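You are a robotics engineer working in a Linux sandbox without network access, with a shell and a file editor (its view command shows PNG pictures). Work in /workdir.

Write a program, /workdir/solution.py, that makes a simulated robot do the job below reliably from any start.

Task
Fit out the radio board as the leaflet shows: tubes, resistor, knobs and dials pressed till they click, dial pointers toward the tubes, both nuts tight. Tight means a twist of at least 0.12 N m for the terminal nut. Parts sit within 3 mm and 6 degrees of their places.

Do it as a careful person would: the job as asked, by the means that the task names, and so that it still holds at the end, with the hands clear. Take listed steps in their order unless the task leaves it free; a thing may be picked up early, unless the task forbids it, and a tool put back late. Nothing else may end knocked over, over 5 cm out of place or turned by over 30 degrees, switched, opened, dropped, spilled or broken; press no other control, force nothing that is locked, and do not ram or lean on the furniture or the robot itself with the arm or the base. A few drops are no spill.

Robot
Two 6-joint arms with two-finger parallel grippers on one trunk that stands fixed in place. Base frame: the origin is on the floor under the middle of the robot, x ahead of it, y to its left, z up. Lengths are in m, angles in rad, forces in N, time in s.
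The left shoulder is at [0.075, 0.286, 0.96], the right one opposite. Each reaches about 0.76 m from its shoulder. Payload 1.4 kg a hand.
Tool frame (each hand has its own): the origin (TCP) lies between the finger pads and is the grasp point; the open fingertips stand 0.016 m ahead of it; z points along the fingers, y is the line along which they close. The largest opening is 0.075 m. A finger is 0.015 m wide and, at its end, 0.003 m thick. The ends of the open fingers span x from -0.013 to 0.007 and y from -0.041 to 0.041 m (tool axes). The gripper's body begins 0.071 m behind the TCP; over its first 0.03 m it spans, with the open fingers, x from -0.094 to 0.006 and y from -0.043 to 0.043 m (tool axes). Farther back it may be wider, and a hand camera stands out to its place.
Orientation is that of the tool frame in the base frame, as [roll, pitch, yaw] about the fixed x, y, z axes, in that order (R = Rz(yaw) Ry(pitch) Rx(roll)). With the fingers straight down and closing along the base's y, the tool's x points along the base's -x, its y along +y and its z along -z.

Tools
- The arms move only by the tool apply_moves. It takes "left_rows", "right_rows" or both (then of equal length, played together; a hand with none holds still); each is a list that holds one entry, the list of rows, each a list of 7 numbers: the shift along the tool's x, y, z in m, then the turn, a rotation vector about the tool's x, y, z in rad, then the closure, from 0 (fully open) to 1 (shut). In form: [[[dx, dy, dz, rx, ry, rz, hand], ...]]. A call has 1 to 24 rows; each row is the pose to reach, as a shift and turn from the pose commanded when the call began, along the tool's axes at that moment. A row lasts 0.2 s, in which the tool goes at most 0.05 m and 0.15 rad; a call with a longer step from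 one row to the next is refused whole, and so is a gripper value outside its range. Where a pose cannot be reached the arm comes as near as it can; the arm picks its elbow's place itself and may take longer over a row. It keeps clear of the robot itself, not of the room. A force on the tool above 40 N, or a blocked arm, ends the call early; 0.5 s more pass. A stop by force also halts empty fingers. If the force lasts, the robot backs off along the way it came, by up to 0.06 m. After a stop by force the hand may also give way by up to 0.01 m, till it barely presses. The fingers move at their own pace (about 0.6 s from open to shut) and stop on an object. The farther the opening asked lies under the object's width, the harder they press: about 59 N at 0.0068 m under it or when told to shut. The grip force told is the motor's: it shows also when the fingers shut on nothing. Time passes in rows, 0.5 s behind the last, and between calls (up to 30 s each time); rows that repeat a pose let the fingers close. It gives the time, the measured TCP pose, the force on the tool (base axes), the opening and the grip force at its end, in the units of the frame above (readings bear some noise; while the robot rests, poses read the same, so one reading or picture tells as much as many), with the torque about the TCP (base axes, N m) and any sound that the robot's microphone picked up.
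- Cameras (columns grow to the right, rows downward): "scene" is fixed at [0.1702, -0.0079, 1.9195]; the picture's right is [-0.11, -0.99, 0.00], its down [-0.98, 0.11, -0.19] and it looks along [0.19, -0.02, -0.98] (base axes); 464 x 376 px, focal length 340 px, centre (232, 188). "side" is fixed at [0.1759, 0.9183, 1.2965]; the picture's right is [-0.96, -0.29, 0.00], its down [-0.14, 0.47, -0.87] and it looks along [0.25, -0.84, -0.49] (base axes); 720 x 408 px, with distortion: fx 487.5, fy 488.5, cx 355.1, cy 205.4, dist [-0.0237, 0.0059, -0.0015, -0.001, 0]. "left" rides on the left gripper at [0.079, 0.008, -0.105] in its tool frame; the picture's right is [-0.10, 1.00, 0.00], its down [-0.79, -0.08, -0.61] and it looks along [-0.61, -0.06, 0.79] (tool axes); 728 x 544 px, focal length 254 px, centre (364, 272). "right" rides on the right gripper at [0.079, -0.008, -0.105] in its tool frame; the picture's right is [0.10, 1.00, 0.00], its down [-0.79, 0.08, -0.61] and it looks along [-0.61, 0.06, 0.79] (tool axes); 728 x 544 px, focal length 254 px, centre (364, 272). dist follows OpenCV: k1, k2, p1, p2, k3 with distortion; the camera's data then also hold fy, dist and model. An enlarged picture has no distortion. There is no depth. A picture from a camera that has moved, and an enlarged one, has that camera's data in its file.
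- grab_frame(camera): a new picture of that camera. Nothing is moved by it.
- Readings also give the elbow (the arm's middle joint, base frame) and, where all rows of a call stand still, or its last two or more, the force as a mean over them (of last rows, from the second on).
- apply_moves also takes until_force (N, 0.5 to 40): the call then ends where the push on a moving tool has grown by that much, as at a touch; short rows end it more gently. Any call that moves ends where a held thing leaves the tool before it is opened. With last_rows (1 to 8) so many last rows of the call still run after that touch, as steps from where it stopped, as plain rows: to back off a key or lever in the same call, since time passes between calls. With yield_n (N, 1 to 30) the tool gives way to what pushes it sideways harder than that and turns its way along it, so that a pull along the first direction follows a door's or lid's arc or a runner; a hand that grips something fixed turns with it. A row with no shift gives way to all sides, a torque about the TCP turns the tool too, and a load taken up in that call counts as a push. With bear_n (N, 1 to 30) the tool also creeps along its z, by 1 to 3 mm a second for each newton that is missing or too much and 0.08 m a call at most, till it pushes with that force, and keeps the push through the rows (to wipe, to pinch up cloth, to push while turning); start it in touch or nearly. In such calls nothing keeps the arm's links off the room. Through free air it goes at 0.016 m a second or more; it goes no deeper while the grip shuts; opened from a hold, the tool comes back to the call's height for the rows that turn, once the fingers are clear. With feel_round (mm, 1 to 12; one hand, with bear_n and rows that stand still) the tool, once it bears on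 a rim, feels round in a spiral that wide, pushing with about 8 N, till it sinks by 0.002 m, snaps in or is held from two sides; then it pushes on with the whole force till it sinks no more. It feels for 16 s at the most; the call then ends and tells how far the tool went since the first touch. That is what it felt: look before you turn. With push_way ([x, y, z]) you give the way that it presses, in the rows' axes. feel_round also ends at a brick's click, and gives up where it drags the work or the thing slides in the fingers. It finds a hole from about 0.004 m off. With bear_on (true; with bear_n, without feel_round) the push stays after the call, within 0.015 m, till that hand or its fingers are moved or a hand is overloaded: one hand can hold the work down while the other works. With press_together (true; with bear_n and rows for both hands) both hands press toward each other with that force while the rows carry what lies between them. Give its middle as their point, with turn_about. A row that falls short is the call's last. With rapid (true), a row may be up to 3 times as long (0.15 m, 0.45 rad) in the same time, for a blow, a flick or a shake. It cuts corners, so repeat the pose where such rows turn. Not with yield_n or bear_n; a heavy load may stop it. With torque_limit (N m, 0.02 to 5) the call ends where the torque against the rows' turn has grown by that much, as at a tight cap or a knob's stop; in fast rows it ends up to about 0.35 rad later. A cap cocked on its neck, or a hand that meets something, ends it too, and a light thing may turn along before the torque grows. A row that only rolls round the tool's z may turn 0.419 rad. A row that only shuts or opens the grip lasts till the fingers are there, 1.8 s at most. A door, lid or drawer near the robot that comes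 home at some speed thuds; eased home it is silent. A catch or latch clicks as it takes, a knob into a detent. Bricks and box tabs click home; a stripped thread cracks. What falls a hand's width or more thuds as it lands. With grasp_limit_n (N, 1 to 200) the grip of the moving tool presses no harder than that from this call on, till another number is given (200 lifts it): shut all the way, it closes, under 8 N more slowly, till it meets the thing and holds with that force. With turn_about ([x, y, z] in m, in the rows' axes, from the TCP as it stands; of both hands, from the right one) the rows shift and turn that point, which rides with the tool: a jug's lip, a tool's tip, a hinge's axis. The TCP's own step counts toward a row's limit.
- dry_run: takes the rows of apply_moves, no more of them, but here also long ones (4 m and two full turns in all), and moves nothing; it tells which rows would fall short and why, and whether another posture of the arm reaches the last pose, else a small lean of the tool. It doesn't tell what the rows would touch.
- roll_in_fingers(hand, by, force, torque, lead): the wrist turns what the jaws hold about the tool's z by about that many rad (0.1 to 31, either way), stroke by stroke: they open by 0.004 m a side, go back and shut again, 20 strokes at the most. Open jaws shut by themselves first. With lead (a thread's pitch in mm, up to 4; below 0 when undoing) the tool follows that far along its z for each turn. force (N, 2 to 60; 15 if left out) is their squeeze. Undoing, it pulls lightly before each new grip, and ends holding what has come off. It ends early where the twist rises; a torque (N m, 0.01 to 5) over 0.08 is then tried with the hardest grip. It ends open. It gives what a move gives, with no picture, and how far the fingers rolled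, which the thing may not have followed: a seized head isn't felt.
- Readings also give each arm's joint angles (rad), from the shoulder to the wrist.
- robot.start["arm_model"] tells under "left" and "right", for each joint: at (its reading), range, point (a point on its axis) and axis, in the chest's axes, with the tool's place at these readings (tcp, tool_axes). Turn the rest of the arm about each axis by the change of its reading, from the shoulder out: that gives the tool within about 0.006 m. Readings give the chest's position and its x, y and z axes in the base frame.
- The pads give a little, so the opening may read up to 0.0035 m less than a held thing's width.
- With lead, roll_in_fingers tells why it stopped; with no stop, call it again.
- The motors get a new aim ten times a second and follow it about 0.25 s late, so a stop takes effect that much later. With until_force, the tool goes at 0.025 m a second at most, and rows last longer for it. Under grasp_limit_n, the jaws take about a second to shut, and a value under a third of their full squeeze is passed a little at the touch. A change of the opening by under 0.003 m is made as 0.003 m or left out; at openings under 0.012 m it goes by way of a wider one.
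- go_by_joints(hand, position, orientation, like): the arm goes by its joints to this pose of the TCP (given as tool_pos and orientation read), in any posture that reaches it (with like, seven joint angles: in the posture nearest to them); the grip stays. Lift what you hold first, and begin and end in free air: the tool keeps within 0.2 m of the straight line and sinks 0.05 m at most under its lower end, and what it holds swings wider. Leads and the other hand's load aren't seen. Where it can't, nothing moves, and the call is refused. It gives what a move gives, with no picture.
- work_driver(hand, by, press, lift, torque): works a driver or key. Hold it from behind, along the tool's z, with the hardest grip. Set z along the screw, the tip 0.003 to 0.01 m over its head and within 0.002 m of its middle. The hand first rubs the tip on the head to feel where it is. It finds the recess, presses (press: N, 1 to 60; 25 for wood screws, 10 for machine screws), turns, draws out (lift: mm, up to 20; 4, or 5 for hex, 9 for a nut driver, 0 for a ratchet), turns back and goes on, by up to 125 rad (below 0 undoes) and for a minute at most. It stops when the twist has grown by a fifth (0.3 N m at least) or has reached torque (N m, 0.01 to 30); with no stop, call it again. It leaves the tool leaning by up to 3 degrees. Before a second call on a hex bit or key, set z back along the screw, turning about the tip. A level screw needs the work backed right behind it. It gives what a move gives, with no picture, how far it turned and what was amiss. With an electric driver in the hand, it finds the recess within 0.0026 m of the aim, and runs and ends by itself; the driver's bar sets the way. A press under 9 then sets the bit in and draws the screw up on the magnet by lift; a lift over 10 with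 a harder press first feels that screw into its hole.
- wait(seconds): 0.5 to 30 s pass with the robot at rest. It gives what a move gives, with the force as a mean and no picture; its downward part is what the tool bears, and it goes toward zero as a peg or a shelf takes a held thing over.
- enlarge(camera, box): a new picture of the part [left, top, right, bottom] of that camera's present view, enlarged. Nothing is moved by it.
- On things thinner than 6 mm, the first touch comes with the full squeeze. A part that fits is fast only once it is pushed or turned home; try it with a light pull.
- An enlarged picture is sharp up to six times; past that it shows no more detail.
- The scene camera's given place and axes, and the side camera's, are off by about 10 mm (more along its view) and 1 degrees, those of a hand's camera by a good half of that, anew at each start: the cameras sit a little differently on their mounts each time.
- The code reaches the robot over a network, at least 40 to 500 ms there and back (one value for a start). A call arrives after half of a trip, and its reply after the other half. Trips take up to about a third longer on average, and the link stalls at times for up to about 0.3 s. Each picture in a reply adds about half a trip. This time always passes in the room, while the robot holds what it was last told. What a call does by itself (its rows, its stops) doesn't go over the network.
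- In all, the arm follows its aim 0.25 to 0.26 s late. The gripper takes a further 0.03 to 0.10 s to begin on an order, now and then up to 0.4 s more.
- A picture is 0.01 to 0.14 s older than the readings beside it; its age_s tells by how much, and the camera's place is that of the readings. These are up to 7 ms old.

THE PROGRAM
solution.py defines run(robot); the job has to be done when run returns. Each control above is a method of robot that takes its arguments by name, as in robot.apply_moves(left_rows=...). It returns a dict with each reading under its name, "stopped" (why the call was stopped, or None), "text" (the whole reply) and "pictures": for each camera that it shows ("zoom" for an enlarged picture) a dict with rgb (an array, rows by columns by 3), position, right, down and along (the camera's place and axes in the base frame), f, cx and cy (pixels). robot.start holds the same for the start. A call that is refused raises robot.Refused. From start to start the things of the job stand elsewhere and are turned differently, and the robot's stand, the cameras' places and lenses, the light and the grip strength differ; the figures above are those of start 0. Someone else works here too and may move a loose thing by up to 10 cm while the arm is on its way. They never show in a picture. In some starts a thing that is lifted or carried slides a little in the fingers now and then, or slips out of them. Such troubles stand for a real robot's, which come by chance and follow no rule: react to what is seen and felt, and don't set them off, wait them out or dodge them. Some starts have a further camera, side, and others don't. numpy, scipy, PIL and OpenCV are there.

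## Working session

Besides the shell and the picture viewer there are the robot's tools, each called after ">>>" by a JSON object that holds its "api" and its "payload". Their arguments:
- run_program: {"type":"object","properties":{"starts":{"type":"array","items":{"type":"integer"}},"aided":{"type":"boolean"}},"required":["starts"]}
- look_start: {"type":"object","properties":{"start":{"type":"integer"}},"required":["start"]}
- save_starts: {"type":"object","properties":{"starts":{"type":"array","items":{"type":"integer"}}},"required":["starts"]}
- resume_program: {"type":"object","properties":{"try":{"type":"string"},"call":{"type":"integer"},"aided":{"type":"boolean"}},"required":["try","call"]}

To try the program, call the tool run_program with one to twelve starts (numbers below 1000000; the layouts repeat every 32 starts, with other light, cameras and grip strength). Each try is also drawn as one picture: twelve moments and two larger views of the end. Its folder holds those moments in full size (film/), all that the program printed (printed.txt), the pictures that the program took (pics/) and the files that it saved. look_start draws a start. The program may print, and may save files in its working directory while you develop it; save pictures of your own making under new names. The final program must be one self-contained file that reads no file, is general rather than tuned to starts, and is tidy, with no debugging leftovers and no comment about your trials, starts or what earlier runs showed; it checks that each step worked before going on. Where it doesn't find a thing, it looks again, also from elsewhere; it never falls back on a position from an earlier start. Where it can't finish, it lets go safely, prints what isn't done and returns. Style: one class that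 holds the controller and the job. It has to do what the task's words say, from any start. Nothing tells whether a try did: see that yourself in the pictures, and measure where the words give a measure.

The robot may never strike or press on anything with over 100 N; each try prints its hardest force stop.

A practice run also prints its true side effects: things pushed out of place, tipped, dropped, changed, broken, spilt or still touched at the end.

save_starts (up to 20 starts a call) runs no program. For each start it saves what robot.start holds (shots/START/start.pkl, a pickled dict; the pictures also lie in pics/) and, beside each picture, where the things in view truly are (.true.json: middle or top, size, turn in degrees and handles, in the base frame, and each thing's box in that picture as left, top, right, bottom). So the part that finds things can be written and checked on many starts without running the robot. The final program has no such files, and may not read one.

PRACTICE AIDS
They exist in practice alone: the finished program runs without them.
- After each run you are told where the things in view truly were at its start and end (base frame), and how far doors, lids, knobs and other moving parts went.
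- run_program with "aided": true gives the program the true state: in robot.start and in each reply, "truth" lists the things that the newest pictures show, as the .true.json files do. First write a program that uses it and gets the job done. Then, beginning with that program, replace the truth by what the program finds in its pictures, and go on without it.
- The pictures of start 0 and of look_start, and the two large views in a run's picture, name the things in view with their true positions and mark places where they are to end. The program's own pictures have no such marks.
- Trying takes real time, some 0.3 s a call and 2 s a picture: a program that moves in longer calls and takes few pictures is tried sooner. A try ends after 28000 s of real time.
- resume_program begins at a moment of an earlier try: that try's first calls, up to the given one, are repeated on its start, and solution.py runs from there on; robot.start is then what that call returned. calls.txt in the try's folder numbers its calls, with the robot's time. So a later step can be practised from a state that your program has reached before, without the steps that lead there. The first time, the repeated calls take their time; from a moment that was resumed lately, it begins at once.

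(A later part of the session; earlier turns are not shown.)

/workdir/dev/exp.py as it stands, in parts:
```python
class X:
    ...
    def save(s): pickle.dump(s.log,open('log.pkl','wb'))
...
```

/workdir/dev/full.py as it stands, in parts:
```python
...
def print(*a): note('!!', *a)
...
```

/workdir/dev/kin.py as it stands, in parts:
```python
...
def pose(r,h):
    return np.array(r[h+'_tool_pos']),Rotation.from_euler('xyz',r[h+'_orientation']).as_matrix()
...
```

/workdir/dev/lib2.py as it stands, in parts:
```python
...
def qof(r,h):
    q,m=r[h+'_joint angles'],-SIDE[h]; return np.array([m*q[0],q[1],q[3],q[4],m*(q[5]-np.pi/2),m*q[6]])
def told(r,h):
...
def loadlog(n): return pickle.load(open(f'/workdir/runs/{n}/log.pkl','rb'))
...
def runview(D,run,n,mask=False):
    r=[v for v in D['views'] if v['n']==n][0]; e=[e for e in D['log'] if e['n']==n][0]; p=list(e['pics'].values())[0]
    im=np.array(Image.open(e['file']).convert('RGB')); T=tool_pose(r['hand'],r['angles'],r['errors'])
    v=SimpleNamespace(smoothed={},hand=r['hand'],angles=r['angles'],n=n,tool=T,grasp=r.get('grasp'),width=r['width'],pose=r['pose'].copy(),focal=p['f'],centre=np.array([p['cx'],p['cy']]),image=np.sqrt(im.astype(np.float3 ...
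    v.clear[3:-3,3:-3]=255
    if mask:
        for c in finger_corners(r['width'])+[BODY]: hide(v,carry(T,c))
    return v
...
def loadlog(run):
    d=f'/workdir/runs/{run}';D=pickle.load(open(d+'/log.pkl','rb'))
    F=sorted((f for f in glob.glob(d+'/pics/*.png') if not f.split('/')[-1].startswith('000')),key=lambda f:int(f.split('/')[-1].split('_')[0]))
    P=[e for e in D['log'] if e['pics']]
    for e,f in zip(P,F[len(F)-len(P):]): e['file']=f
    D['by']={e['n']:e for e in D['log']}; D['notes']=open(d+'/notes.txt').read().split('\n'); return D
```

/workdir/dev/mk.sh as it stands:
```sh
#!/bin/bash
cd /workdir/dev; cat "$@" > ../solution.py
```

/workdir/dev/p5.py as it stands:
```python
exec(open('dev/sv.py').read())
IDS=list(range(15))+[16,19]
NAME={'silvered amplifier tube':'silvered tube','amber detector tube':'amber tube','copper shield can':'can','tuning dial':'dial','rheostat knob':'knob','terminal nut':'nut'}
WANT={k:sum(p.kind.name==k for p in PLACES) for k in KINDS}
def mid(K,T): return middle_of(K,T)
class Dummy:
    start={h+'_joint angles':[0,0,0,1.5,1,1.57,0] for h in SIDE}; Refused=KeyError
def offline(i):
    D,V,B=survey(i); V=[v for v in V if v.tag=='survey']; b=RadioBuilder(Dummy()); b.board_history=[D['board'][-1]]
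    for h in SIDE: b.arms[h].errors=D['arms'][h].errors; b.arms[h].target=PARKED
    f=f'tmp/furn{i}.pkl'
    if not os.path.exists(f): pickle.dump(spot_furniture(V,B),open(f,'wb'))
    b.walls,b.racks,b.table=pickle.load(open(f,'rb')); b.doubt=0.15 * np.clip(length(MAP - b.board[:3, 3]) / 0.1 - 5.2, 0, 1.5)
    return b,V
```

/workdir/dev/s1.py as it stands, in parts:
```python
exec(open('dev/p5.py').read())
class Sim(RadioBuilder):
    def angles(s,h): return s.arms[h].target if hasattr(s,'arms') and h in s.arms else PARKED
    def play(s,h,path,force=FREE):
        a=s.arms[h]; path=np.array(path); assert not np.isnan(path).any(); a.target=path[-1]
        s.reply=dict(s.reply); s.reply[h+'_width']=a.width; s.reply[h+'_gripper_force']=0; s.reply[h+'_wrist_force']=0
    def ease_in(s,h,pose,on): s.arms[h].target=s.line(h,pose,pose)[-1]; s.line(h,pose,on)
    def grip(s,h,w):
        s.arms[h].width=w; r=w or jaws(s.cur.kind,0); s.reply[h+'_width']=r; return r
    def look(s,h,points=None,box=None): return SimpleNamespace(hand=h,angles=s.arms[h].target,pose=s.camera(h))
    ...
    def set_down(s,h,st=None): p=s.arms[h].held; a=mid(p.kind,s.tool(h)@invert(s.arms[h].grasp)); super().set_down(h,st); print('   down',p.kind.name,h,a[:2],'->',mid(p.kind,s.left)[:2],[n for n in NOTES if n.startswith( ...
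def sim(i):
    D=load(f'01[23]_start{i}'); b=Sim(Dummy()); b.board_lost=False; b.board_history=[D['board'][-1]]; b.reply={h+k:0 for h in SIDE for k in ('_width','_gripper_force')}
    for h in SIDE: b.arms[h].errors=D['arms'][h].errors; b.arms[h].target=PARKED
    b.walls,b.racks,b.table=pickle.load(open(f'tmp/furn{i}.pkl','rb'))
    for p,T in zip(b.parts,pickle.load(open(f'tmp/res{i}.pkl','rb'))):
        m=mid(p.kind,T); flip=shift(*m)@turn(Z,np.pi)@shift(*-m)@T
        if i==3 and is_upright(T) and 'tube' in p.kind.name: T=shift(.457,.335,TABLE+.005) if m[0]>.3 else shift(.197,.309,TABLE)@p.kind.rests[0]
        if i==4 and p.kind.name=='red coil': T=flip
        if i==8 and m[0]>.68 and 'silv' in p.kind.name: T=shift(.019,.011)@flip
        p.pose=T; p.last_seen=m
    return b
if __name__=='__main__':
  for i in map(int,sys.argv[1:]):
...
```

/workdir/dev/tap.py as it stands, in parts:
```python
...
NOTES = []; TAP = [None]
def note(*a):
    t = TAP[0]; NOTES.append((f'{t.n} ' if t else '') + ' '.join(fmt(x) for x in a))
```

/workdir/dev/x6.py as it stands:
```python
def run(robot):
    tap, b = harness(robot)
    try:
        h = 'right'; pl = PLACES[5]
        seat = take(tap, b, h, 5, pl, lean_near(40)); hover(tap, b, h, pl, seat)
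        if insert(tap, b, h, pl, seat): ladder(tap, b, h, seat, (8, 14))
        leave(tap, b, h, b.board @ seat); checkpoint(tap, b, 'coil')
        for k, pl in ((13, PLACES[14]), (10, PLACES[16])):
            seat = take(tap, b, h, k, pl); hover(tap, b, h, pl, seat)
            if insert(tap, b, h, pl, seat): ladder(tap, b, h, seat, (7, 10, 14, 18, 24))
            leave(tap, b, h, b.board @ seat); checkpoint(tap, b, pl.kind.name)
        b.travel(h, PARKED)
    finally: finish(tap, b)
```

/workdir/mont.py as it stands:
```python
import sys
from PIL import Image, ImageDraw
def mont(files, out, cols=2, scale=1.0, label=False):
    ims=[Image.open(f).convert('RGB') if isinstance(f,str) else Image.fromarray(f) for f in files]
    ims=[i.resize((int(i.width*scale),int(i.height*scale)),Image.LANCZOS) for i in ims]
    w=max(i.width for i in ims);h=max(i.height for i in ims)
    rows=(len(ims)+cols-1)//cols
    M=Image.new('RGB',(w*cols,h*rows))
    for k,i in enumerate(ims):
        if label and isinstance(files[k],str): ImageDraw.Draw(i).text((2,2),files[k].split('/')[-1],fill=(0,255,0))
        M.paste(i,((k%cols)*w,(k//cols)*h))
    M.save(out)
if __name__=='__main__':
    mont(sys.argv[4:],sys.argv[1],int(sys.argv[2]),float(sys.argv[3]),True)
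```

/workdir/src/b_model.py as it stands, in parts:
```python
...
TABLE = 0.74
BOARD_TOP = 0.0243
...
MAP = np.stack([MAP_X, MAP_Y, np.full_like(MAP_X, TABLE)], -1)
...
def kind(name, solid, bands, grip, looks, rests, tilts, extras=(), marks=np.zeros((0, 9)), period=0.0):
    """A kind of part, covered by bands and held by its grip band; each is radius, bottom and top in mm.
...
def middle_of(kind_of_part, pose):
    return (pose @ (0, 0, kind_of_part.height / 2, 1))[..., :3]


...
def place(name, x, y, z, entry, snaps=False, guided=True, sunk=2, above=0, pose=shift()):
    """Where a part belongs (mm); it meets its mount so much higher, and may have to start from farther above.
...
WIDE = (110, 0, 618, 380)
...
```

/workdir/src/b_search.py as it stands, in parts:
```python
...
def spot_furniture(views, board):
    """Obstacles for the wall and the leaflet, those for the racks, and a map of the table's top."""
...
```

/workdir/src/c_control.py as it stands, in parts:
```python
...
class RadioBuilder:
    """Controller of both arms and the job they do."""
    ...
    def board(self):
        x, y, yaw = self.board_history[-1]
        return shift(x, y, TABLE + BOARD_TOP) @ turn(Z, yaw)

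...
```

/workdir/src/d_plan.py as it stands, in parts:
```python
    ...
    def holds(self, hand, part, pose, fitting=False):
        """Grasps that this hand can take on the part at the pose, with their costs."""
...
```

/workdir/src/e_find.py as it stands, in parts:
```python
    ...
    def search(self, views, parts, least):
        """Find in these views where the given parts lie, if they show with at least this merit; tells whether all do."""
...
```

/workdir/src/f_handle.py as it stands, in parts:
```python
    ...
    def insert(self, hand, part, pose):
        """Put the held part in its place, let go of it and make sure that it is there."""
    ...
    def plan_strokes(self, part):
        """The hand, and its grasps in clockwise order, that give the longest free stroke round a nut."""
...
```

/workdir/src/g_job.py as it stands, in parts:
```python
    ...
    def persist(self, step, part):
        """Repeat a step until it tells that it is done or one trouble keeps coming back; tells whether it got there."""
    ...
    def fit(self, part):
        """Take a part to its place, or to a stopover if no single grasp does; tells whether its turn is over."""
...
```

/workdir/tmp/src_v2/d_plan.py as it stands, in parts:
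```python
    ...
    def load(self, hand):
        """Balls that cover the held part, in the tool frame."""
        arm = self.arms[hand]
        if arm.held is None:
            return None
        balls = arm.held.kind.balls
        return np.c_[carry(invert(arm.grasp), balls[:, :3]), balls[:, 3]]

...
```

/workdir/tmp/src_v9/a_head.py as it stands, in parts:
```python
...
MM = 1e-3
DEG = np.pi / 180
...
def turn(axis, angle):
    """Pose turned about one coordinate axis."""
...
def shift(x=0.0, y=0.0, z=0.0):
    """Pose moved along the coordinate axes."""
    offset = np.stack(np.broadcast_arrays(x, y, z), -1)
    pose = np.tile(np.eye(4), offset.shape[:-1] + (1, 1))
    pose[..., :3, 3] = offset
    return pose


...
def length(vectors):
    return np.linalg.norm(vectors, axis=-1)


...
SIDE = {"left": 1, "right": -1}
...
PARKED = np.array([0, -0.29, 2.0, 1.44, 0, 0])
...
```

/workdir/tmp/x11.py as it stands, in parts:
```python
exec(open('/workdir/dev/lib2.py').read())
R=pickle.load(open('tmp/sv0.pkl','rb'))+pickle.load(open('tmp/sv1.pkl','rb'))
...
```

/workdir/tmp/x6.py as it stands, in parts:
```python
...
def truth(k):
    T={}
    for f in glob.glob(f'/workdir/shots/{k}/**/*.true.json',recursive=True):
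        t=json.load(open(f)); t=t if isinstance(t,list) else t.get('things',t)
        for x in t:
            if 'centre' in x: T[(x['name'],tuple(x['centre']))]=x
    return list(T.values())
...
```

View /workdir/tmp/m.png

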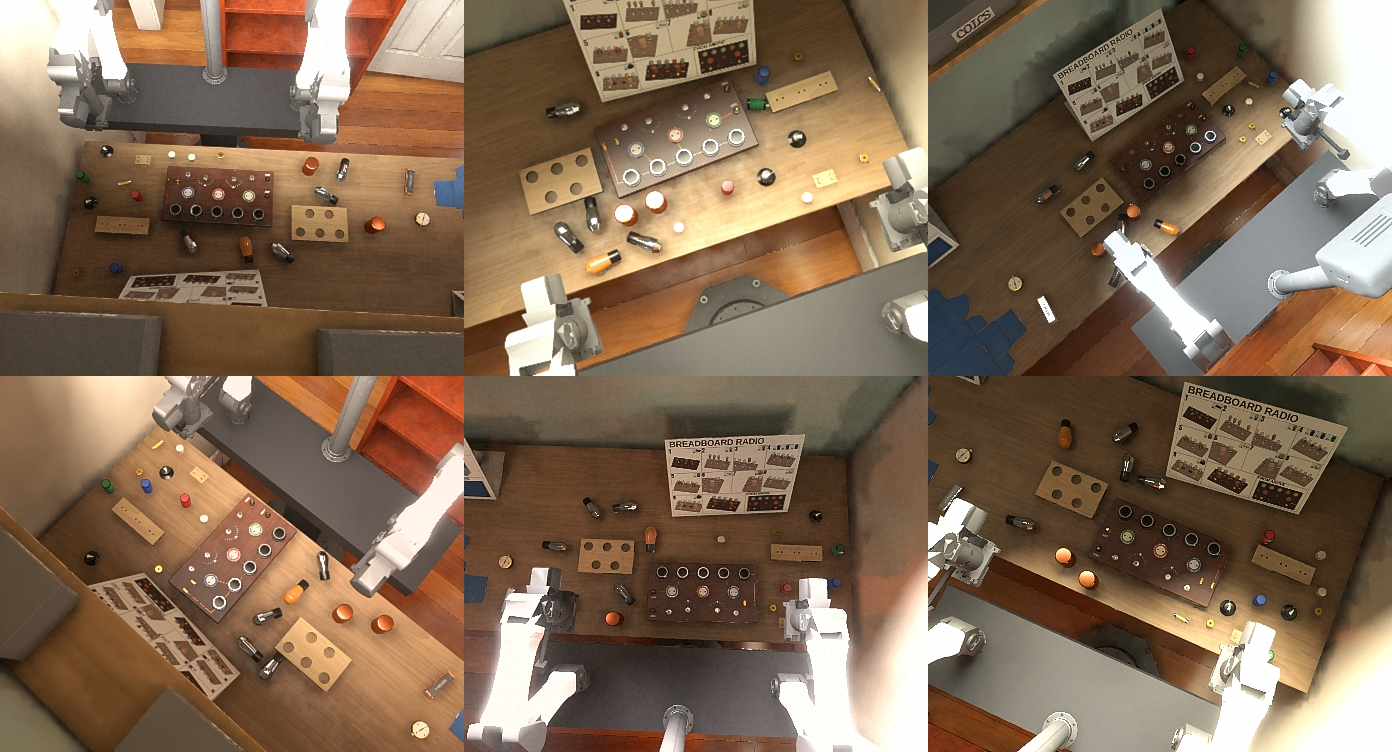

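```bash
cd /workdir && cat > dev/s2.py <<'E'
# offline planning check from a recorded survey: s2.py RUN ...
exec(open('/workdir/dev/lib2.py').read())
import time
def mid(K,T): return middle_of(K,T)
class Dummy:
    start={h+'_joint angles':[0,0,0,1.5,1,1.57,0] for h in SIDE}; Refused=KeyError
src=open('/workdir/dev/s1.py').read(); exec(src[src.index('class Sim'):src.index('def sim(')])
def world(run):
    f=f'/workdir/tmp/world_{run}.pkl'
    if not os.path.exists(f):
        D=loadlog(run); x,y,yaw=D['board'][0]; B=shift(x,y,TABLE+BOARD_TOP)@turn(Z,yaw)
        W=[v['n'] for v in D['views'] if D['by'][v['n']]['kw'].get('box')==list(WIDE)]; n0=int([l for l in D['notes'] if ' found ' in l][0].split()[0])
        views=[runview(D,run,n,True) for n in W if n<=n0]; b=RadioBuilder(Dummy()); b.board_history=[D['board'][0]]
        b.walls,b.racks,b.table=spot_furniture(views,B); b.doubt=0.15 * np.clip(length(MAP - B[:3, 3]) / 0.1 - 5.2, 0, 1.5); b.search(views,b.parts,.4)
        pickle.dump((D['board'][0],{h:D['arms'][h].errors for h in SIDE},b.walls,b.racks,b.table,[p.pose for p in b.parts]),open(f,'wb'))
    return pickle.load(open(f,'rb'))
def sim(run,board=None):
    B,E,walls,racks,table,poses=world(run); b=Sim(Dummy()); b.board_lost=False; b.board_history=[B if board is None else np.array(board)]; b.reply={h+k:0 for h in SIDE for k in ('_width','_gripper_force')}
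    for h in SIDE: b.arms[h].errors=E[h]; b.arms[h].target=PARKED
    b.walls,b.racks,b.table=walls,racks,table
    for p,T in zip(b.parts,poses): p.pose=T; p.last_seen=mid(p.kind,T)
    return b
def whole(b,name):
    t0=time.time(); NOTES.clear(); print('START',name,b.board_history[-1])
    for p in b.parts: b.persist(b.keep_reachable,p)
    for k,p in enumerate(b.parts):
        note('==',k,p.kind.name); n=[0]
        def step(p):
            n[0]+=1
            return True if n[0]>5 else b.fit(p)
        b.persist(step,p)
        if not p.seated or not p.done:
            print('   FAILED',k,p.kind.name,p.last_seen[:2],p.pose[:3,2] if p.pose is not None else None); p.pose=b.board@p.place.seat; p.done=p.seated=True
            for a in b.arms.values(): a.held=None; a.target=PARKED
    open(f'/workdir/tmp/notes_{name}.txt','w').write('\n'.join(NOTES)); print('   time',round(time.time()-t0),flush=True)
if __name__=='__main__':
    for run in sys.argv[1:]: whole(sim(run),run)
E
(OMP_NUM_THREADS=1 timeout 560 python dev/s2.py 035_start{20,22,24} > tmp/o1 2>&1 &  OMP_NUM_THREADS=1 timeout 560 python dev/s2.py 035_start{23,25,21} > tmp/o2 2>&1; wait); cat tmp/o1 tmp/o2 | cut -c1-150 | uniq -c | cut -c5-
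```

```text
  1 START 035_start20 [ 0.38  0.04 -1.57]
  1    down silvered tube right [ 0.55 -0.05] -> [ 0.58 -0.25] down 86.00 lean 30 to 62 cam 26 tilt -12 0.00
  1    down silvered tube left [0.56 0.26] -> [0.57 0.42] down 86.00 lean 18 to 44 cam 9 tilt -15 0.00
  1    down silvered tube left [0.36 0.41] -> [0.36 0.42] down 86.00 lean 24 to -86 cam -22 tilt -7 0.00
  1    down amber tube left [0.56 0.15] -> [0.58 0.31] down 86.00 lean 5 to 0 cam 1 tilt -5 0.00
  1    down nut right [ 0.67 -0.41] -> [ 0.36 -0.21] down 0.00 lean 37 to 81 cam 37 tilt 0 0.00
  1    down dial right [ 0.43 -0.41] -> [ 0.41 -0.23] down 0.00 lean 40 to 94 cam 40 tilt -0 0.00
  1    down dial right [ 0.23 -0.39] -> [ 0.39 -0.26] down 0.00 lean 37 to 42 cam 37 tilt -0 0.00
  1    time 46
  1 START 035_start22 [ 0.54 -0.05  1.54]
  1    down silvered tube left [0.43 0.26] -> [0.36 0.06] down 86.00 lean 11 to 58 cam 11 tilt 1 0.00
  1    down silvered tube left [0.69 0.39] -> [ 0.37 -0.05] down 86.00 lean 9 to 8 cam 4 tilt 8 0.00
  1    down green coil right [0.22 0.22] -> [ 0.46 -0.34] down 0.00 lean 51 to -20 cam 51 tilt -0 0.00
  1    down blue coil right [0.22 0.06] -> [ 0.38 -0.06] down 0.00 lean 47 to 80 cam 47 tilt -0 0.00
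  1    down resistor right [ 0.53 -0.47] -> [0.35 0.02] down 90.00 lean 4 to 57 cam 4 tilt -1 0.00
  1    down resistor left [0.35 0.03] -> [0.42 0.48] down 90.00 lean 7 to 92 cam -6 tilt 3 0.00
  1    down resistor left [0.41 0.48] -> [0.4  0.32] down 90.00 lean 8 to -27 cam -4 tilt -7 0.00
  1    strokes right 11 lean 40 to 43 cam 40 tilt 0
  1    down knob right [ 0.68 -0.34] -> [0.38 0.15] down 0.00 lean 43 to 90 cam 43 tilt 0 0.00
  1    down dial right [ 0.37 -0.48] -> [ 0.35 -0.02] down 0.00 lean 27 to 35 cam 27 tilt -0 0.00
  1    time 45
  1 START 035_start24 [ 0.35 -0.06 -1.55]
  1    down silvered tube left [0.65 0.23] -> [0.32 0.23] down 86.00 lean 10 to 109 cam 8 tilt 6 0.00
  1    down silvered tube left [0.64 0.35] -> [0.43 0.48] down 86.00 lean 16 to -64 cam 15 tilt -4 0.00
  1    down amber tube left [0.54 0.14] -> [0.33 0.26] down 86.00 lean 15 to -51 cam 13 tilt -7 0.00
  1    down dial right [ 0.65 -0.46] -> [ 0.38 -0.38] down 0.00 lean 37 to 35 cam 37 tilt -0 0.00
  1    time 31
  1 START 035_start23 [ 0.38 -0.03  0.02]
  1    down silvered tube left [0.46 0.17] -> [0.36 0.48] down 86.00 lean 13 to 83 cam 12 tilt -2 0.00
  1    down silvered tube left [0.22 0.19] -> [0.33 0.45] down 86.00 lean 30 to -78 cam -26 tilt 15 0.00
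  1    down silvered tube left [0.56 0.27] -> [0.6  0.32] down 86.00 lean 15 to -54 cam 11 tilt 10 0.00
  1    drag resistor [ 0.26 -0.48] -> [ 0.32 -0.42] drag 6.28 right lean 44 to -108 cam 44 tilt 0 [60.3 51.5 0.0]
  1    down resistor right [ 0.32 -0.42] -> [ 0.41 -0.33] down 90.00 lean 8 to -147 cam -8 tilt -0 0.00
  5 nut: there is no room to turn it
  1    FAILED 11 nut [ 0.21 -0.04] [0. 0. 1.]
  1    strokes right 10 lean 17 to 136 cam -17 tilt 0
  1    time 39
  1 START 035_start25 [ 0.48 -0.04 -1.57]
  1    down silvered tube left [0.69 0.16] -> [0.43 0.46] down 86.00 lean 39 to -46 cam 39 tilt -3 0.00
  1    down silvered tube left [0.67 0.07] -> [0.45 0.46] down 86.00 lean 43 to 98 cam 43 tilt 1 0.00
  1    drag silvered tube [0.78 0.22] -> [0.7  0.23] drag 11.69 left lean 71 to -12 cam 0 tilt 71 [-85.6 16.1 0.0]
  1    down silvered tube left [0.7  0.23] -> [0.43 0.46] down 0.00 lean 48 to -53 cam -48 tilt -0 0.00
  1    down amber tube left [0.71 0.38] -> [0.42 0.27] down 0.00 lean 45 to -82 cam -45 tilt 0 0.00
  1    time 30
  1 START 035_start21 [0.63 0.02 1.62]
  1    down silvered tube left [0.5  0.28] -> [0.41 0.03] down 86.00 lean 4 to 38 cam 4 tilt 1 0.00
  1    drag silvered tube [0.79 0.28] -> [0.71 0.29] drag 11.09 left lean 60 to 2 cam 0 tilt -60 [-73.9 16.6 0.0]
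  5 silvered tube: it is out of reach
  1    FAILED 3 silvered tube [0.71 0.29] [-0.21 -0.97  0.07]
  1    down green coil right [0.21 0.12] -> [ 0.56 -0.37] down 90.00 lean 43 to -54 cam 43 tilt -1 0.00
  1    down green coil right [0.26 0.14] -> [ 0.55 -0.36] down 90.00 lean 17 to -31 cam 17 tilt 1 0.00
  1    down green coil right [0.23 0.09] -> [0.41 0.02] down 90.00 lean 17 to -31 cam 17 tilt 3 0.00
  1    down green coil right [0.23 0.07] -> [ 0.5  -0.38] down 90.00 lean 4 to 43 cam -4 tilt 2 0.00
  1    down green coil right [0.25 0.15] -> [ 0.46 -0.24] down 90.00 lean 12 to 63 cam -10 tilt 7 0.00
  1    FAILED 5 green coil [ 0.46 -0.24] [ 0.12 -0.99  0.  ]
  1    down red coil right [0.22 0.06] -> [ 0.54 -0.39] down 0.00 lean 21 to -2 cam 21 tilt -0 0.00
  1    down red coil right [0.22 0.09] -> [ 0.42 -0.08] down 0.00 lean 21 to -21 cam 21 tilt 0 0.00
  1    down blue coil right [0.25 0.07] -> [0.39 0.04] down 0.00 lean 44 to 33 cam 44 tilt 0 0.00
  1    drag resistor [ 0.59 -0.52] -> [ 0.54 -0.45] drag 6.92 right lean 40 to -57 cam 0 tilt -40 [-55.6 65.4 0.0]
  1    down resistor right [ 0.54 -0.45] -> [0.4  0.02] down 90.00 lean 4 to 82 cam 1 tilt 3 0.00
  1    down resistor left [0.4  0.02] -> [0.4  0.23] down 90.00 lean 5 to -57 cam 4 tilt 3 0.00
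  5 nut: there is no room to turn it
  1    FAILED 11 nut [ 0.64 -0.15] [0. 0. 1.]
  1    strokes right 4 lean 46 to 25 cam 46 tilt 0
  1    down knob left [0.4  0.09] -> [ 0.41 -0.05] down 0.00 lean 32 to -37 cam 32 tilt 0 0.00
  1    down knob right [ 0.41 -0.04] -> [ 0.56 -0.37] down 0.00 lean 31 to -15 cam 31 tilt 0 0.00
  1    down knob right [ 0.56 -0.37] -> [0.42 0.03] down 0.00 lean 28 to 40 cam 28 tilt 0 0.00
  1    down knob left [0.42 0.03] -> [ 0.45 -0.04] down 0.00 lean 35 to -38 cam 35 tilt 0 0.00
  1    down knob left [ 0.44 -0.03] -> [ 0.43 -0.07] down 0.00 lean 37 to -45 cam 37 tilt 0 0.00
  1    FAILED 13 knob [ 0.43 -0.07] [0. 0. 1.]
  1    down knob left [ 0.37 -0.24] -> [ 0.4  -0.11] down 0.00 lean 40 to -38 cam 40 tilt 0 0.00
  1    down knob right [ 0.4  -0.11] -> [ 0.41 -0.  ] down 0.00 lean 22 to 38 cam 22 tilt -0 0.00
  1    down knob right [ 0.41 -0.  ] -> [0.4  0.06] down 0.00 lean 29 to 48 cam 29 tilt -0 0.00
  1    down knob left [0.39 0.06] -> [ 0.43 -0.02] down 0.00 lean 35 to -17 cam 35 tilt -0 0.00
  1    down knob left [ 0.43 -0.02] -> [ 0.47 -0.01] down 0.00 lean 24 to -90 cam 24 tilt 0 0.00
  1    FAILED 14 knob [ 0.47 -0.01] [0. 0. 1.]
  1    down dial right [ 0.45 -0.16] -> [0.39 0.04] down 0.00 lean 25 to 40 cam 25 tilt -0 0.00
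  1    down dial left [0.39 0.04] -> [ 0.41 -0.  ] down 0.00 lean 28 to -15 cam 28 tilt -0 0.00
  1    down dial right [ 0.41 -0.  ] -> [0.41 0.04] down 0.00 lean 23 to 49 cam 23 tilt 0 0.00
  1    down dial left [0.41 0.04] -> [ 0.4  -0.07] down 0.00 lean 32 to -68 cam 32 tilt -0 0.00
  1    down dial right [ 0.4  -0.07] -> [ 0.44 -0.05] down 0.00 lean 28 to 73 cam 28 tilt -0 0.00
  1    FAILED 15 dial [ 0.44 -0.05] [0. 0. 1.]
  1    down dial right [ 0.52 -0.28] -> [ 0.56 -0.24] down 0.00 lean 36 to -5 cam 36 tilt 0 0.00
  1    down dial right [ 0.56 -0.24] -> [0.42 0.04] down 0.00 lean 34 to 66 cam 34 tilt 0 0.00
  1    down dial right [0.42 0.04] -> [ 0.54 -0.41] down 0.00 lean 30 to -10 cam 30 tilt 0 0.00
  1    down dial right [ 0.54 -0.41] -> [ 0.52 -0.28] down 0.00 lean 22 to -25 cam 22 tilt 0 0.00
  1    down dial right [ 0.52 -0.28] -> [ 0.49 -0.34] down 0.00 lean 19 to 8 cam 19 tilt -0 0.00
  1    FAILED 16 dial [ 0.49 -0.34] [0. 0. 1.]
  1    time 138
```

>>> {"api": "save_starts", "payload": {"starts": [26,27,28,29,30,31,20,21,22,23,24,25]}}

```text
shots/26: start.pkl, pics/000_scene.true.json, pics/000_right.true.json, pics/000_left.true.json, pics/000_side.true.json
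shots/27: start.pkl, pics/000_scene.true.json, pics/000_right.true.json, pics/000_left.true.json, pics/000_side.true.json
shots/28: start.pkl, pics/000_scene.true.json, pics/000_right.true.json, pics/000_left.true.json, pics/000_side.true.json
shots/29: start.pkl, pics/000_scene.true.json, pics/000_right.true.json, pics/000_left.true.json, pics/000_side.true.json
shots/30: start.pkl, pics/000_scene.true.json, pics/000_right.true.json, pics/000_left.true.json, pics/000_side.true.json
shots/31: start.pkl, pics/000_scene.true.json, pics/000_right.true.json, pics/000_left.true.json, pics/000_side.true.json
shots/20: start.pkl, pics/000_scene.true.json, pics/000_right.true.json, pics/000_left.true.json, pics/000_side.true.json
shots/21: start.pkl, pics/000_scene.true.json, pics/000_right.true.json, pics/000_left.true.json, pics/000_side.true.json
shots/22: start.pkl, pics/000_scene.true.json, pics/000_right.true.json, pics/000_left.true.json, pics/000_side.true.json
shots/23: start.pkl, pics/000_scene.true.json, pics/000_right.true.json, pics/000_left.true.json, pics/000_side.true.json
shots/24: start.pkl, pics/000_scene.true.json, pics/000_right.true.json, pics/000_left.true.json, pics/000_side.true.json
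shots/25: start.pkl, pics/000_scene.true.json, pics/000_right.true.json, pics/000_left.true.json, pics/000_side.true.json
```

```bash
cd /workdir && python - <<'E'
import sys; sys.path.insert(0,'tmp')
from x6 import truth
from PIL import Image
import numpy as np,glob
for k in range(26,32):
    T=truth(k); print(k,[(x['name'].split()[-1][:5],*x['centre'][:2],*([x['yaw']] if 'board' in x['name'] else [])) for x in T])
ims=[np.array(Image.open(glob.glob(f'/workdir/shots/{k}/**/*scene.png',recursive=True)[0]).convert('RGB')) for k in range(26,32)]
Image.fromarray(np.vstack([np.hstack(ims[:3]),np.hstack(ims[3:])])).save('/workdir/tmp/m.png')
E
```

```text
26 [('board', 0.485, 0.05, -90.0), ('coil', 0.47, -0.195), ('coil', 0.646, -0.046), ('coil', 0.763, -0.25), ('can', 0.331, 0.284), ('can', 0.408, 0.376), ('tube', 0.677, 0.364), ('tube', 0.595, 0.567), ('tube', 0.316, 0.175), ('tube', 0.642, 0.069), ('tube', 0.642, 0.222), ('dial', 0.492, -0.372), ('dial', 0.408, -0.342), ('knob', 0.707, -0.362), ('knob', 0.354, -0.175), ('nut', 0.347, -0.082)]
27 [('board', 0.48, -0.062, -98.0), ('coil', 0.662, -0.198), ('coil', 0.49, -0.439), ('coil', 0.42, -0.498), ('can', 0.359, 0.224), ('can', 0.412, 0.359), ('tube', 0.478, 0.474), ('tube', 0.333, 0.356), ('tube', 0.711, 0.408), ('tube', 0.526, 0.255), ('tube', 0.524, 0.321), ('dial', 0.808, -0.334), ('dial', 0.424, -0.367), ('knob', 0.332, -0.56), ('knob', 0.326, -0.13), ('nut', 0.555, -0.51)]
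28 [('board', 0.421, -0.024, -92.0), ('coil', 0.275, -0.36), ('coil', 0.626, -0.41), ('coil', 0.57, -0.178), ('can', 0.403, 0.232), ('can', 0.328, 0.323), ('tube', 0.293, 0.234), ('tube', 0.614, 0.181), ('tube', 0.651, 0.335), ('tube', 0.368, 0.474), ('tube', 0.562, 0.541), ('dial', 0.664, -0.328), ('dial', 0.408, -0.32), ('knob', 0.472, -0.452), ('knob', 0.334, -0.394), ('nut', 0.271, -0.227)]
29 [('board', 0.385, 0.05, -90.0), ('coil', 0.29, -0.351), ('coil', 0.556, 0.074), ('coil', 0.355, -0.279), ('can', 0.236, 0.144), ('can', 0.343, 0.316), ('tube', 0.239, 0.33), ('tube', 0.326, 0.492), ('tube', 0.541, 0.166), ('tube', 0.427, 0.583), ('tube', 0.548, 0.276), ('dial', 0.31, -0.428), ('dial', 0.594, -0.351), ('knob', 0.225, -0.134), ('knob', 0.324, -0.189), ('nut', 0.433, -0.21)]
30 [('board', 0.413, 0.026, -91.0), ('coil', 0.658, -0.368), ('coil', 0.357, -0.409), ('coil', 0.581, -0.153), ('can', 0.511, 0.528), ('can', 0.67, 0.366), ('tube', 0.331, 0.466), ('tube', 0.543, 0.385), ('tube', 0.351, 0.332), ('tube', 0.601, 0.214), ('tube', 0.776, 0.332), ('dial', 0.562, -0.46), ('dial', 0.662, -0.234), ('knob', 0.379, -0.309), ('knob', 0.58, -0.008), ('nut', 0.359, -0.216)]
31 [('board', 0.382, 0.001, -77.0), ('coil', 0.31, -0.269), ('coil', 0.367, -0.376), ('coil', 0.194, -0.416), ('can', 0.307, 0.511), ('can', 0.262, 0.331), ('tube', 0.421, 0.496), ('tube', 0.618, 0.408), ('tube', 0.214, 0.43), ('tube', 0.353, 0.287), ('tube', 0.532, 0.278), ('dial', 0.538, -0.3), ('dial', 0.627, -0.411), ('knob', 0.324, -0.48), ('knob', 0.182, -0.243), ('nut', 0.282, -0.345)]
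```

View /workdir/tmp/m.png

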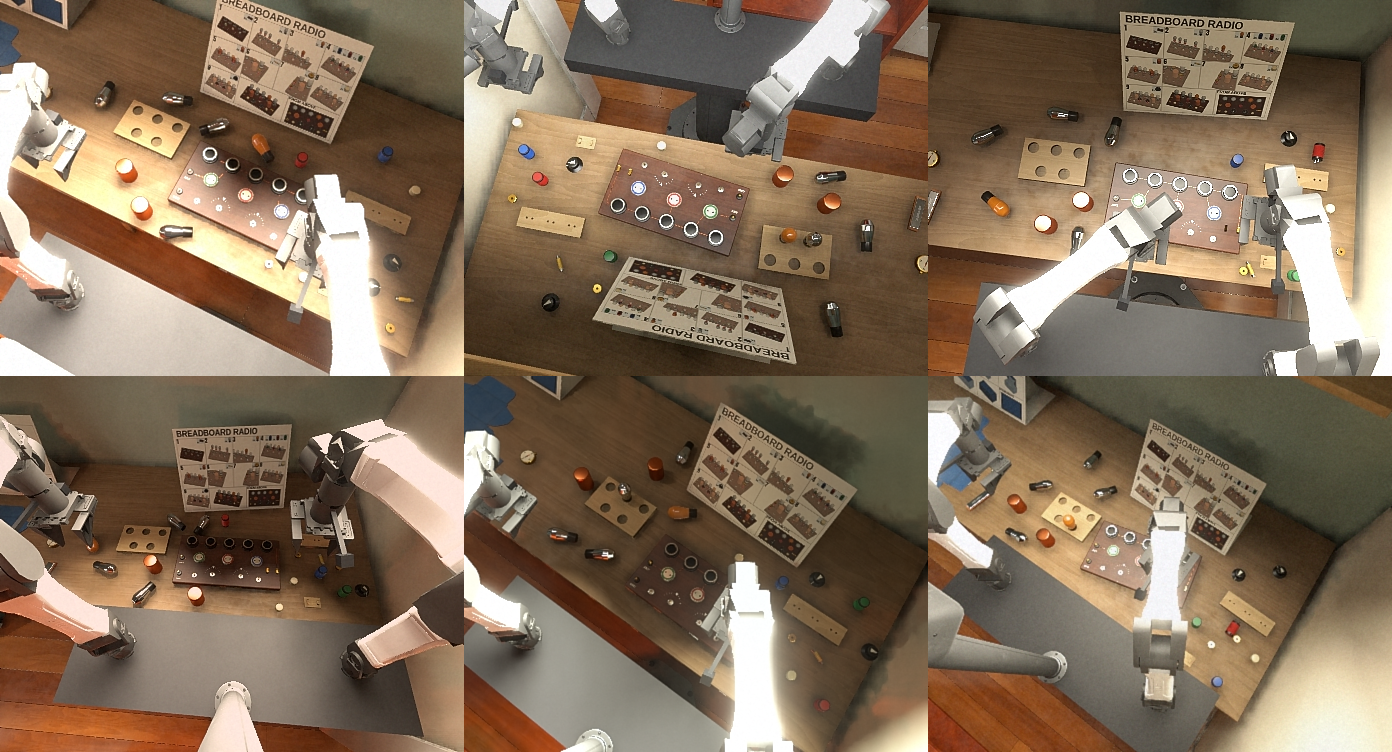

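```bash
cd /workdir && cat > tmp/y1.py <<'E'
exec(open('/workdir/dev/s2.py').read().split("if __name__")[0])
run=sys.argv[1]; B0=world(run)[0]
for arg in sys.argv[2:]:
    d=np.array(arg.split(','),float)*(MM,MM,DEG); b=sim(run,B0+d); out=[]
    for p in b.parts: p.pose=None
    b.racks=[]
    for k,p in enumerate(b.parts):
        seat=b.board@p.place.seat
        if k in (2,5,6,7,8,9,10,11,12,13,14,15,16):
            H=[b.holds(h,p,seat,True)[1] for h in SIDE]; c=min(x.min(initial=99) for x in H); s='%s %.1f'%(p.kind.name[:4],c)
            if p.kind.name=='nut':
                try: s+='/%d'%len(b.plan_strokes(p)[1])
                except Failed: s+='/-'
            out.append(s)
        p.pose=seat
    print(run[-2:],arg,' '.join(out),flush=True)
E
(OMP_NUM_THREADS=1 timeout 560 python tmp/y1.py 035_start21 0,0,0 -25,0,0 -45,0,0 -45,0,-12 -45,0,12 -60,0,0 -80,0,0 -100,0,0 > tmp/o1 2>&1 &  (OMP_NUM_THREADS=1 timeout 560 python tmp/y1.py 035_start23 0,0,0 10,0,0 20,0,0 30,0,0 40,0,0;  OMP_NUM_THREADS=1 timeout 560 python tmp/y1.py 035_start22 0,0,0 -30,0,0; OMP_NUM_THREADS=1 timeout 560 python tmp/y1.py 034_start144 0,0,0 20,0,0 ) > tmp/o2 2>&1; wait); cat tmp/o1 tmp/o2; python - <<'E'
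import pickle,glob,numpy as np
for f in sorted(glob.glob('/workdir/runs/0[23]*/log.pkl')):
    try: B=pickle.load(open(f,'rb'))['board']
    except Exception as e: continue
    if len(B)>1: print(f.split('/')[-2],[(np.array(b)-B[0]).round(3).tolist() for b in B[1:]][:4])
E
```

```text
21 0,0,0 silv 0.0 gree 1.1 red  3.4 blue 0.7 can 1.1 can 0.9 resi 0.9 nut 0.2/4 nut 0.1/5 knob 99.0 knob 3.7 dial 99.0 dial 99.0
21 -25,0,0 silv 0.0 gree 0.6 red  1.8 blue 0.4 can 0.7 can 0.4 resi 0.8 nut 0.2/5 nut 0.1/6 knob 2.3 knob 1.2 dial 99.0 dial 13.8
21 -45,0,0 silv 0.0 gree 0.4 red  1.0 blue 0.2 can 0.4 can 0.3 resi 0.7 nut 0.1/5 nut 0.1/7 knob 1.3 knob 0.8 dial 8.2 dial 3.4
21 -45,0,-12 silv 0.0 gree 0.3 red  1.0 blue 0.4 can 0.3 can 0.4 resi 0.9 nut 0.2/9 nut 0.1/11 knob 1.2 knob 11.3 dial 2.8 dial 99.0
21 -45,0,12 silv 0.0 gree 0.7 red  0.8 blue 0.3 can 0.6 can 0.2 resi 1.1 nut 0.3/- nut 0.1/4 knob 99.0 knob 0.4 dial 99.0 dial 1.6
21 -60,0,0 silv 0.0 gree 0.2 red  0.6 blue 0.1 can 0.3 can 0.2 resi 0.6 nut 0.2/6 nut 0.1/8 knob 1.1 knob 0.6 dial 4.2 dial 2.5
21 -80,0,0 silv 0.0 gree 0.1 red  0.3 blue 0.1 can 0.2 can 0.2 resi 0.7 nut 0.2/7 nut 0.1/10 knob 1.2 knob 0.5 dial 2.4 dial 1.2
21 -100,0,0 silv 0.0 gree 0.1 red  0.2 blue 0.1 can 0.1 can 0.1 resi 0.6 nut 0.2/17 nut 0.1/11 knob 1.2 knob 0.5 dial 1.2 dial 0.4
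23 0,0,0 silv 0.0 gree 0.0 red  0.0 blue 0.0 can 0.1 can 0.1 resi 0.6 nut 1.6/- nut 0.9/10 knob 0.4 knob 0.4 dial 0.1 dial 0.1
23 10,0,0 silv 0.0 gree 0.0 red  0.0 blue 0.0 can 0.1 can 0.1 resi 0.7 nut 1.0/- nut 0.5/11 knob 0.4 knob 0.4 dial 0.1 dial 0.1
23 20,0,0 silv 0.0 gree 0.0 red  0.0 blue 0.0 can 0.1 can 0.1 resi 0.7 nut 0.6/5 nut 0.2/12 knob 0.4 knob 0.4 dial 0.1 dial 0.1
23 30,0,0 silv 0.0 gree 0.0 red  0.0 blue 0.0 can 0.1 can 0.1 resi 0.7 nut 0.4/6 nut 0.2/12 knob 0.4 knob 0.3 dial 0.1 dial 0.1
23 40,0,0 silv 0.0 gree 0.0 red  0.0 blue 0.0 can 0.1 can 0.1 resi 0.8 nut 0.4/8 nut 0.1/12 knob 0.4 knob 0.4 dial 0.1 dial 0.1
22 0,0,0 silv 0.0 gree 0.1 red  0.2 blue 0.2 can 0.1 can 0.2 resi 0.9 nut 0.2/18 nut 0.1/11 knob 1.1 knob 0.6 dial 0.6 dial 2.9
22 -30,0,0 silv 0.0 gree 0.1 red  0.1 blue 0.2 can 0.1 can 0.2 resi 1.0 nut 0.1/18 nut 0.1/14 knob 0.6 knob 0.5 dial 0.3 dial 1.1
44 0,0,0 silv 0.0 gree 0.1 red  0.0 blue 0.1 can 0.3 can 0.3 resi 0.8 nut 0.2/12 nut 0.2/11 knob 0.6 knob 1.0 dial 0.2 dial 0.2
44 20,0,0 silv 0.0 gree 0.1 red  0.0 blue 0.1 can 0.2 can 0.2 resi 0.7 nut 0.1/14 nut 0.1/13 knob 0.6 knob 0.5 dial 0.1 dial 0.1
027_start11 [[-0.001, -0.001, -0.005], [-0.0, -0.001, -0.005]]
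027_start16 [[-0.001, -0.0, 0.004], [0.002, -0.0, -0.014]]
033_start107 [[0.007, 0.006, 0.009], [-0.004, 0.002, 0.011]]
```

```bash
cd /workdir && ls && wc -l src/*.py && cat mk.sh && cat dev/tap.py dev/full.py
```

```text
__pycache__
dev
mk.sh
mont.py
pics
runs
shots
solution.py
src
start0
tmp
truth.py
   174 src/a_head.py
   590 src/b_model.py
   257 src/b_search.py
   234 src/c_control.py
   271 src/d_plan.py
   311 src/e_find.py
   302 src/f_handle.py
   198 src/g_job.py
  2337 total
#!/bin/bash
# mk.sh NAME [checkpoint.pkl]
cd /workdir; cat src/[a-y]_*.py dev/tap.py > solution.py
python - "$2" >> solution.py <<'P'
import sys,base64,zlib
print('CHECKPOINT =',repr(base64.b64encode(zlib.compress(open(sys.argv[1],'rb').read())).decode() if sys.argv[1] else ''))
P
cat "dev/$1.py" >> solution.py; python -m py_compile solution.py


import pickle, time, os, sys, base64, zlib, traceback
np.set_printoptions(precision=2, suppress=True, linewidth=200)
def S(T): return to_step(T) / np.repeat([MM, DEG], 3)
class Tap:
    def __init__(s, robot):
        s._r = robot; s.start = robot.start; s.Refused = robot.Refused; s.n = 0; s.log = []; s.truth = robot.start.get('truth'); s.views = []; s.tag = ''
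    def __getattr__(s, name):
        def call(**kw):
            s.n += 1
            r = getattr(s._r, name)(**kw)
            s.log.append(dict(n=s.n, name=name, kw=kw, tag=s.tag, reply={k: v for k, v in r.items() if k != 'pictures'},
                              pics={k: {a: b for a, b in p.items() if a != 'rgb'} for k, p in (r.get('pictures') or {}).items()}))
            if r.get('truth'): s.truth = r['truth']
            return r
        return call
def harness(robot):
    tap = Tap(robot); b = RadioBuilder.__new__(RadioBuilder)
    if CHECKPOINT:
        st = pickle.loads(zlib.decompress(base64.b64decode(CHECKPOINT)))
        tap.n = st.pop('n'); tap.start = dict(tap.start, pictures=st.pop('lens'))
        for p in tap.start['pictures'].values(): p['rgb'] = np.zeros(p.pop('shape'), np.uint8)
        b.__init__(tap); b.__dict__.update(st)
        for p, pl in zip(b.parts, PLACES): p.kind, p.place = pl.kind, pl
    else: b.__init__(tap)
    look = b.look
    def logged(hand, *a, **kw):
        v = look(hand, *a, **kw)
        tap.views.append(dict(n=tap.n, tag=tap.tag, hand=hand, angles=v.angles, pose=v.pose, errors=b.arms[hand].errors, width=b.reply[hand + '_width'], target=b.arms[hand].target, grasp=b.arms[hand].grasp)); return v
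    b.look = logged
    return tap, b
def state(tap, b):
    st = {k: v for k, v in b.__dict__.items() if k not in ('robot', 'mishaps') and not callable(v)}
    st['reply'] = {k: v for k, v in st['reply'].items() if k not in ('pictures', 'truth', 'arm_model')}
    st['n'] = tap.n; st['lens'] = {k: dict({a: c for a, c in p.items() if a != 'rgb'}, shape=p['rgb'].shape) for k, p in tap.start['pictures'].items()}
    for p in b.parts: p.kind = p.place = None
    data = pickle.dumps(st)
    for p, pl in zip(b.parts, PLACES): p.kind, p.place = pl.kind, pl
    return data
def checkpoint(tap, b, name=''):
    open(f'ck_{tap.n}.pkl', 'wb').write(state(tap, b))
    if name: print('checkpoint', name, tap.n)
def finish(tap, b):
    pickle.dump(dict(log=tap.log, views=tap.views, arms={h: SimpleNamespace(errors=a.errors) for h, a in b.arms.items()}, board=b.board_history, sightings=b.sightings), open('log.pkl', 'wb'))
def describe(T):
    z = T[:3, 2]; return 'lean %.0f to %.0f cam %.0f tilt %.0f' % (np.arccos(-z[2]) / DEG, np.arctan2(z[1], z[0]) / DEG, np.arcsin(-T[2, 0]) / DEG, np.arcsin(T[2, 1]) / DEG)
def fmt(x):
    if isinstance(x, (float, np.floating)): return '%.2f' % x
    if isinstance(x, np.ndarray): return '[' + ' '.join('%.1f' % v for v in x.ravel()) + ']'
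    if isinstance(x, dict): return ' '.join(k[0] + ':' + fmt(v) for k, v in x.items())
    if isinstance(x, (list, tuple)): return '(' + ' '.join(fmt(v) for v in x) + ')'
    return str(x)
NOTES = []; TAP = [None]
def note(*a):
    t = TAP[0]; NOTES.append((f'{t.n} ' if t else '') + ' '.join(fmt(x) for x in a))
import builtins
def print(*a): note('!!', *a)
class Cap(BaseException): pass
def run(robot):
    tap, b = harness(robot); TAP[0] = tap; bugs = [0]; t0 = time.process_time()
    def flush(): open('notes.txt', 'w').write('\n'.join(NOTES) + '\n')
    def guard(f):
        def g(*a):
            if b.reply['time_s'] > 3600 or bugs[0] > 6: raise Cap()
            try: return f(*a)
            except (Failed, robot.Refused): raise
            except Exception as e:
                note('BUG', traceback.format_exc()); bugs[0] += 1; raise Failed('bug ' + repr(e))
        return g
    review = b.review
    def reviewed():
        if all(a.held is None for a in b.arms.values()): checkpoint(tap, b)
        flush(); note('cpu', time.process_time() - t0)
        return review()
    b.review = guard(reviewed); b.fit = guard(b.fit); b.watch_table = guard(b.watch_table); b.inspect = guard(b.inspect)
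    b.keep_reachable = guard(b.keep_reachable)
    if CHECKPOINT: b.take_stock = lambda: None; b.keep_reachable = lambda part: True
    try: b.build()
    except Cap: note('!! CAP'); b.finish()
    except Exception: note('BUG', traceback.format_exc())
    flush(); finish(tap, b)
    builtins.print('not done', [k for k, p in enumerate(b.parts) if not p.done], 'troubles', sum('!!' in n for n in NOTES) - 1, 'bugs', sum('BUG' in n for n in NOTES))
```

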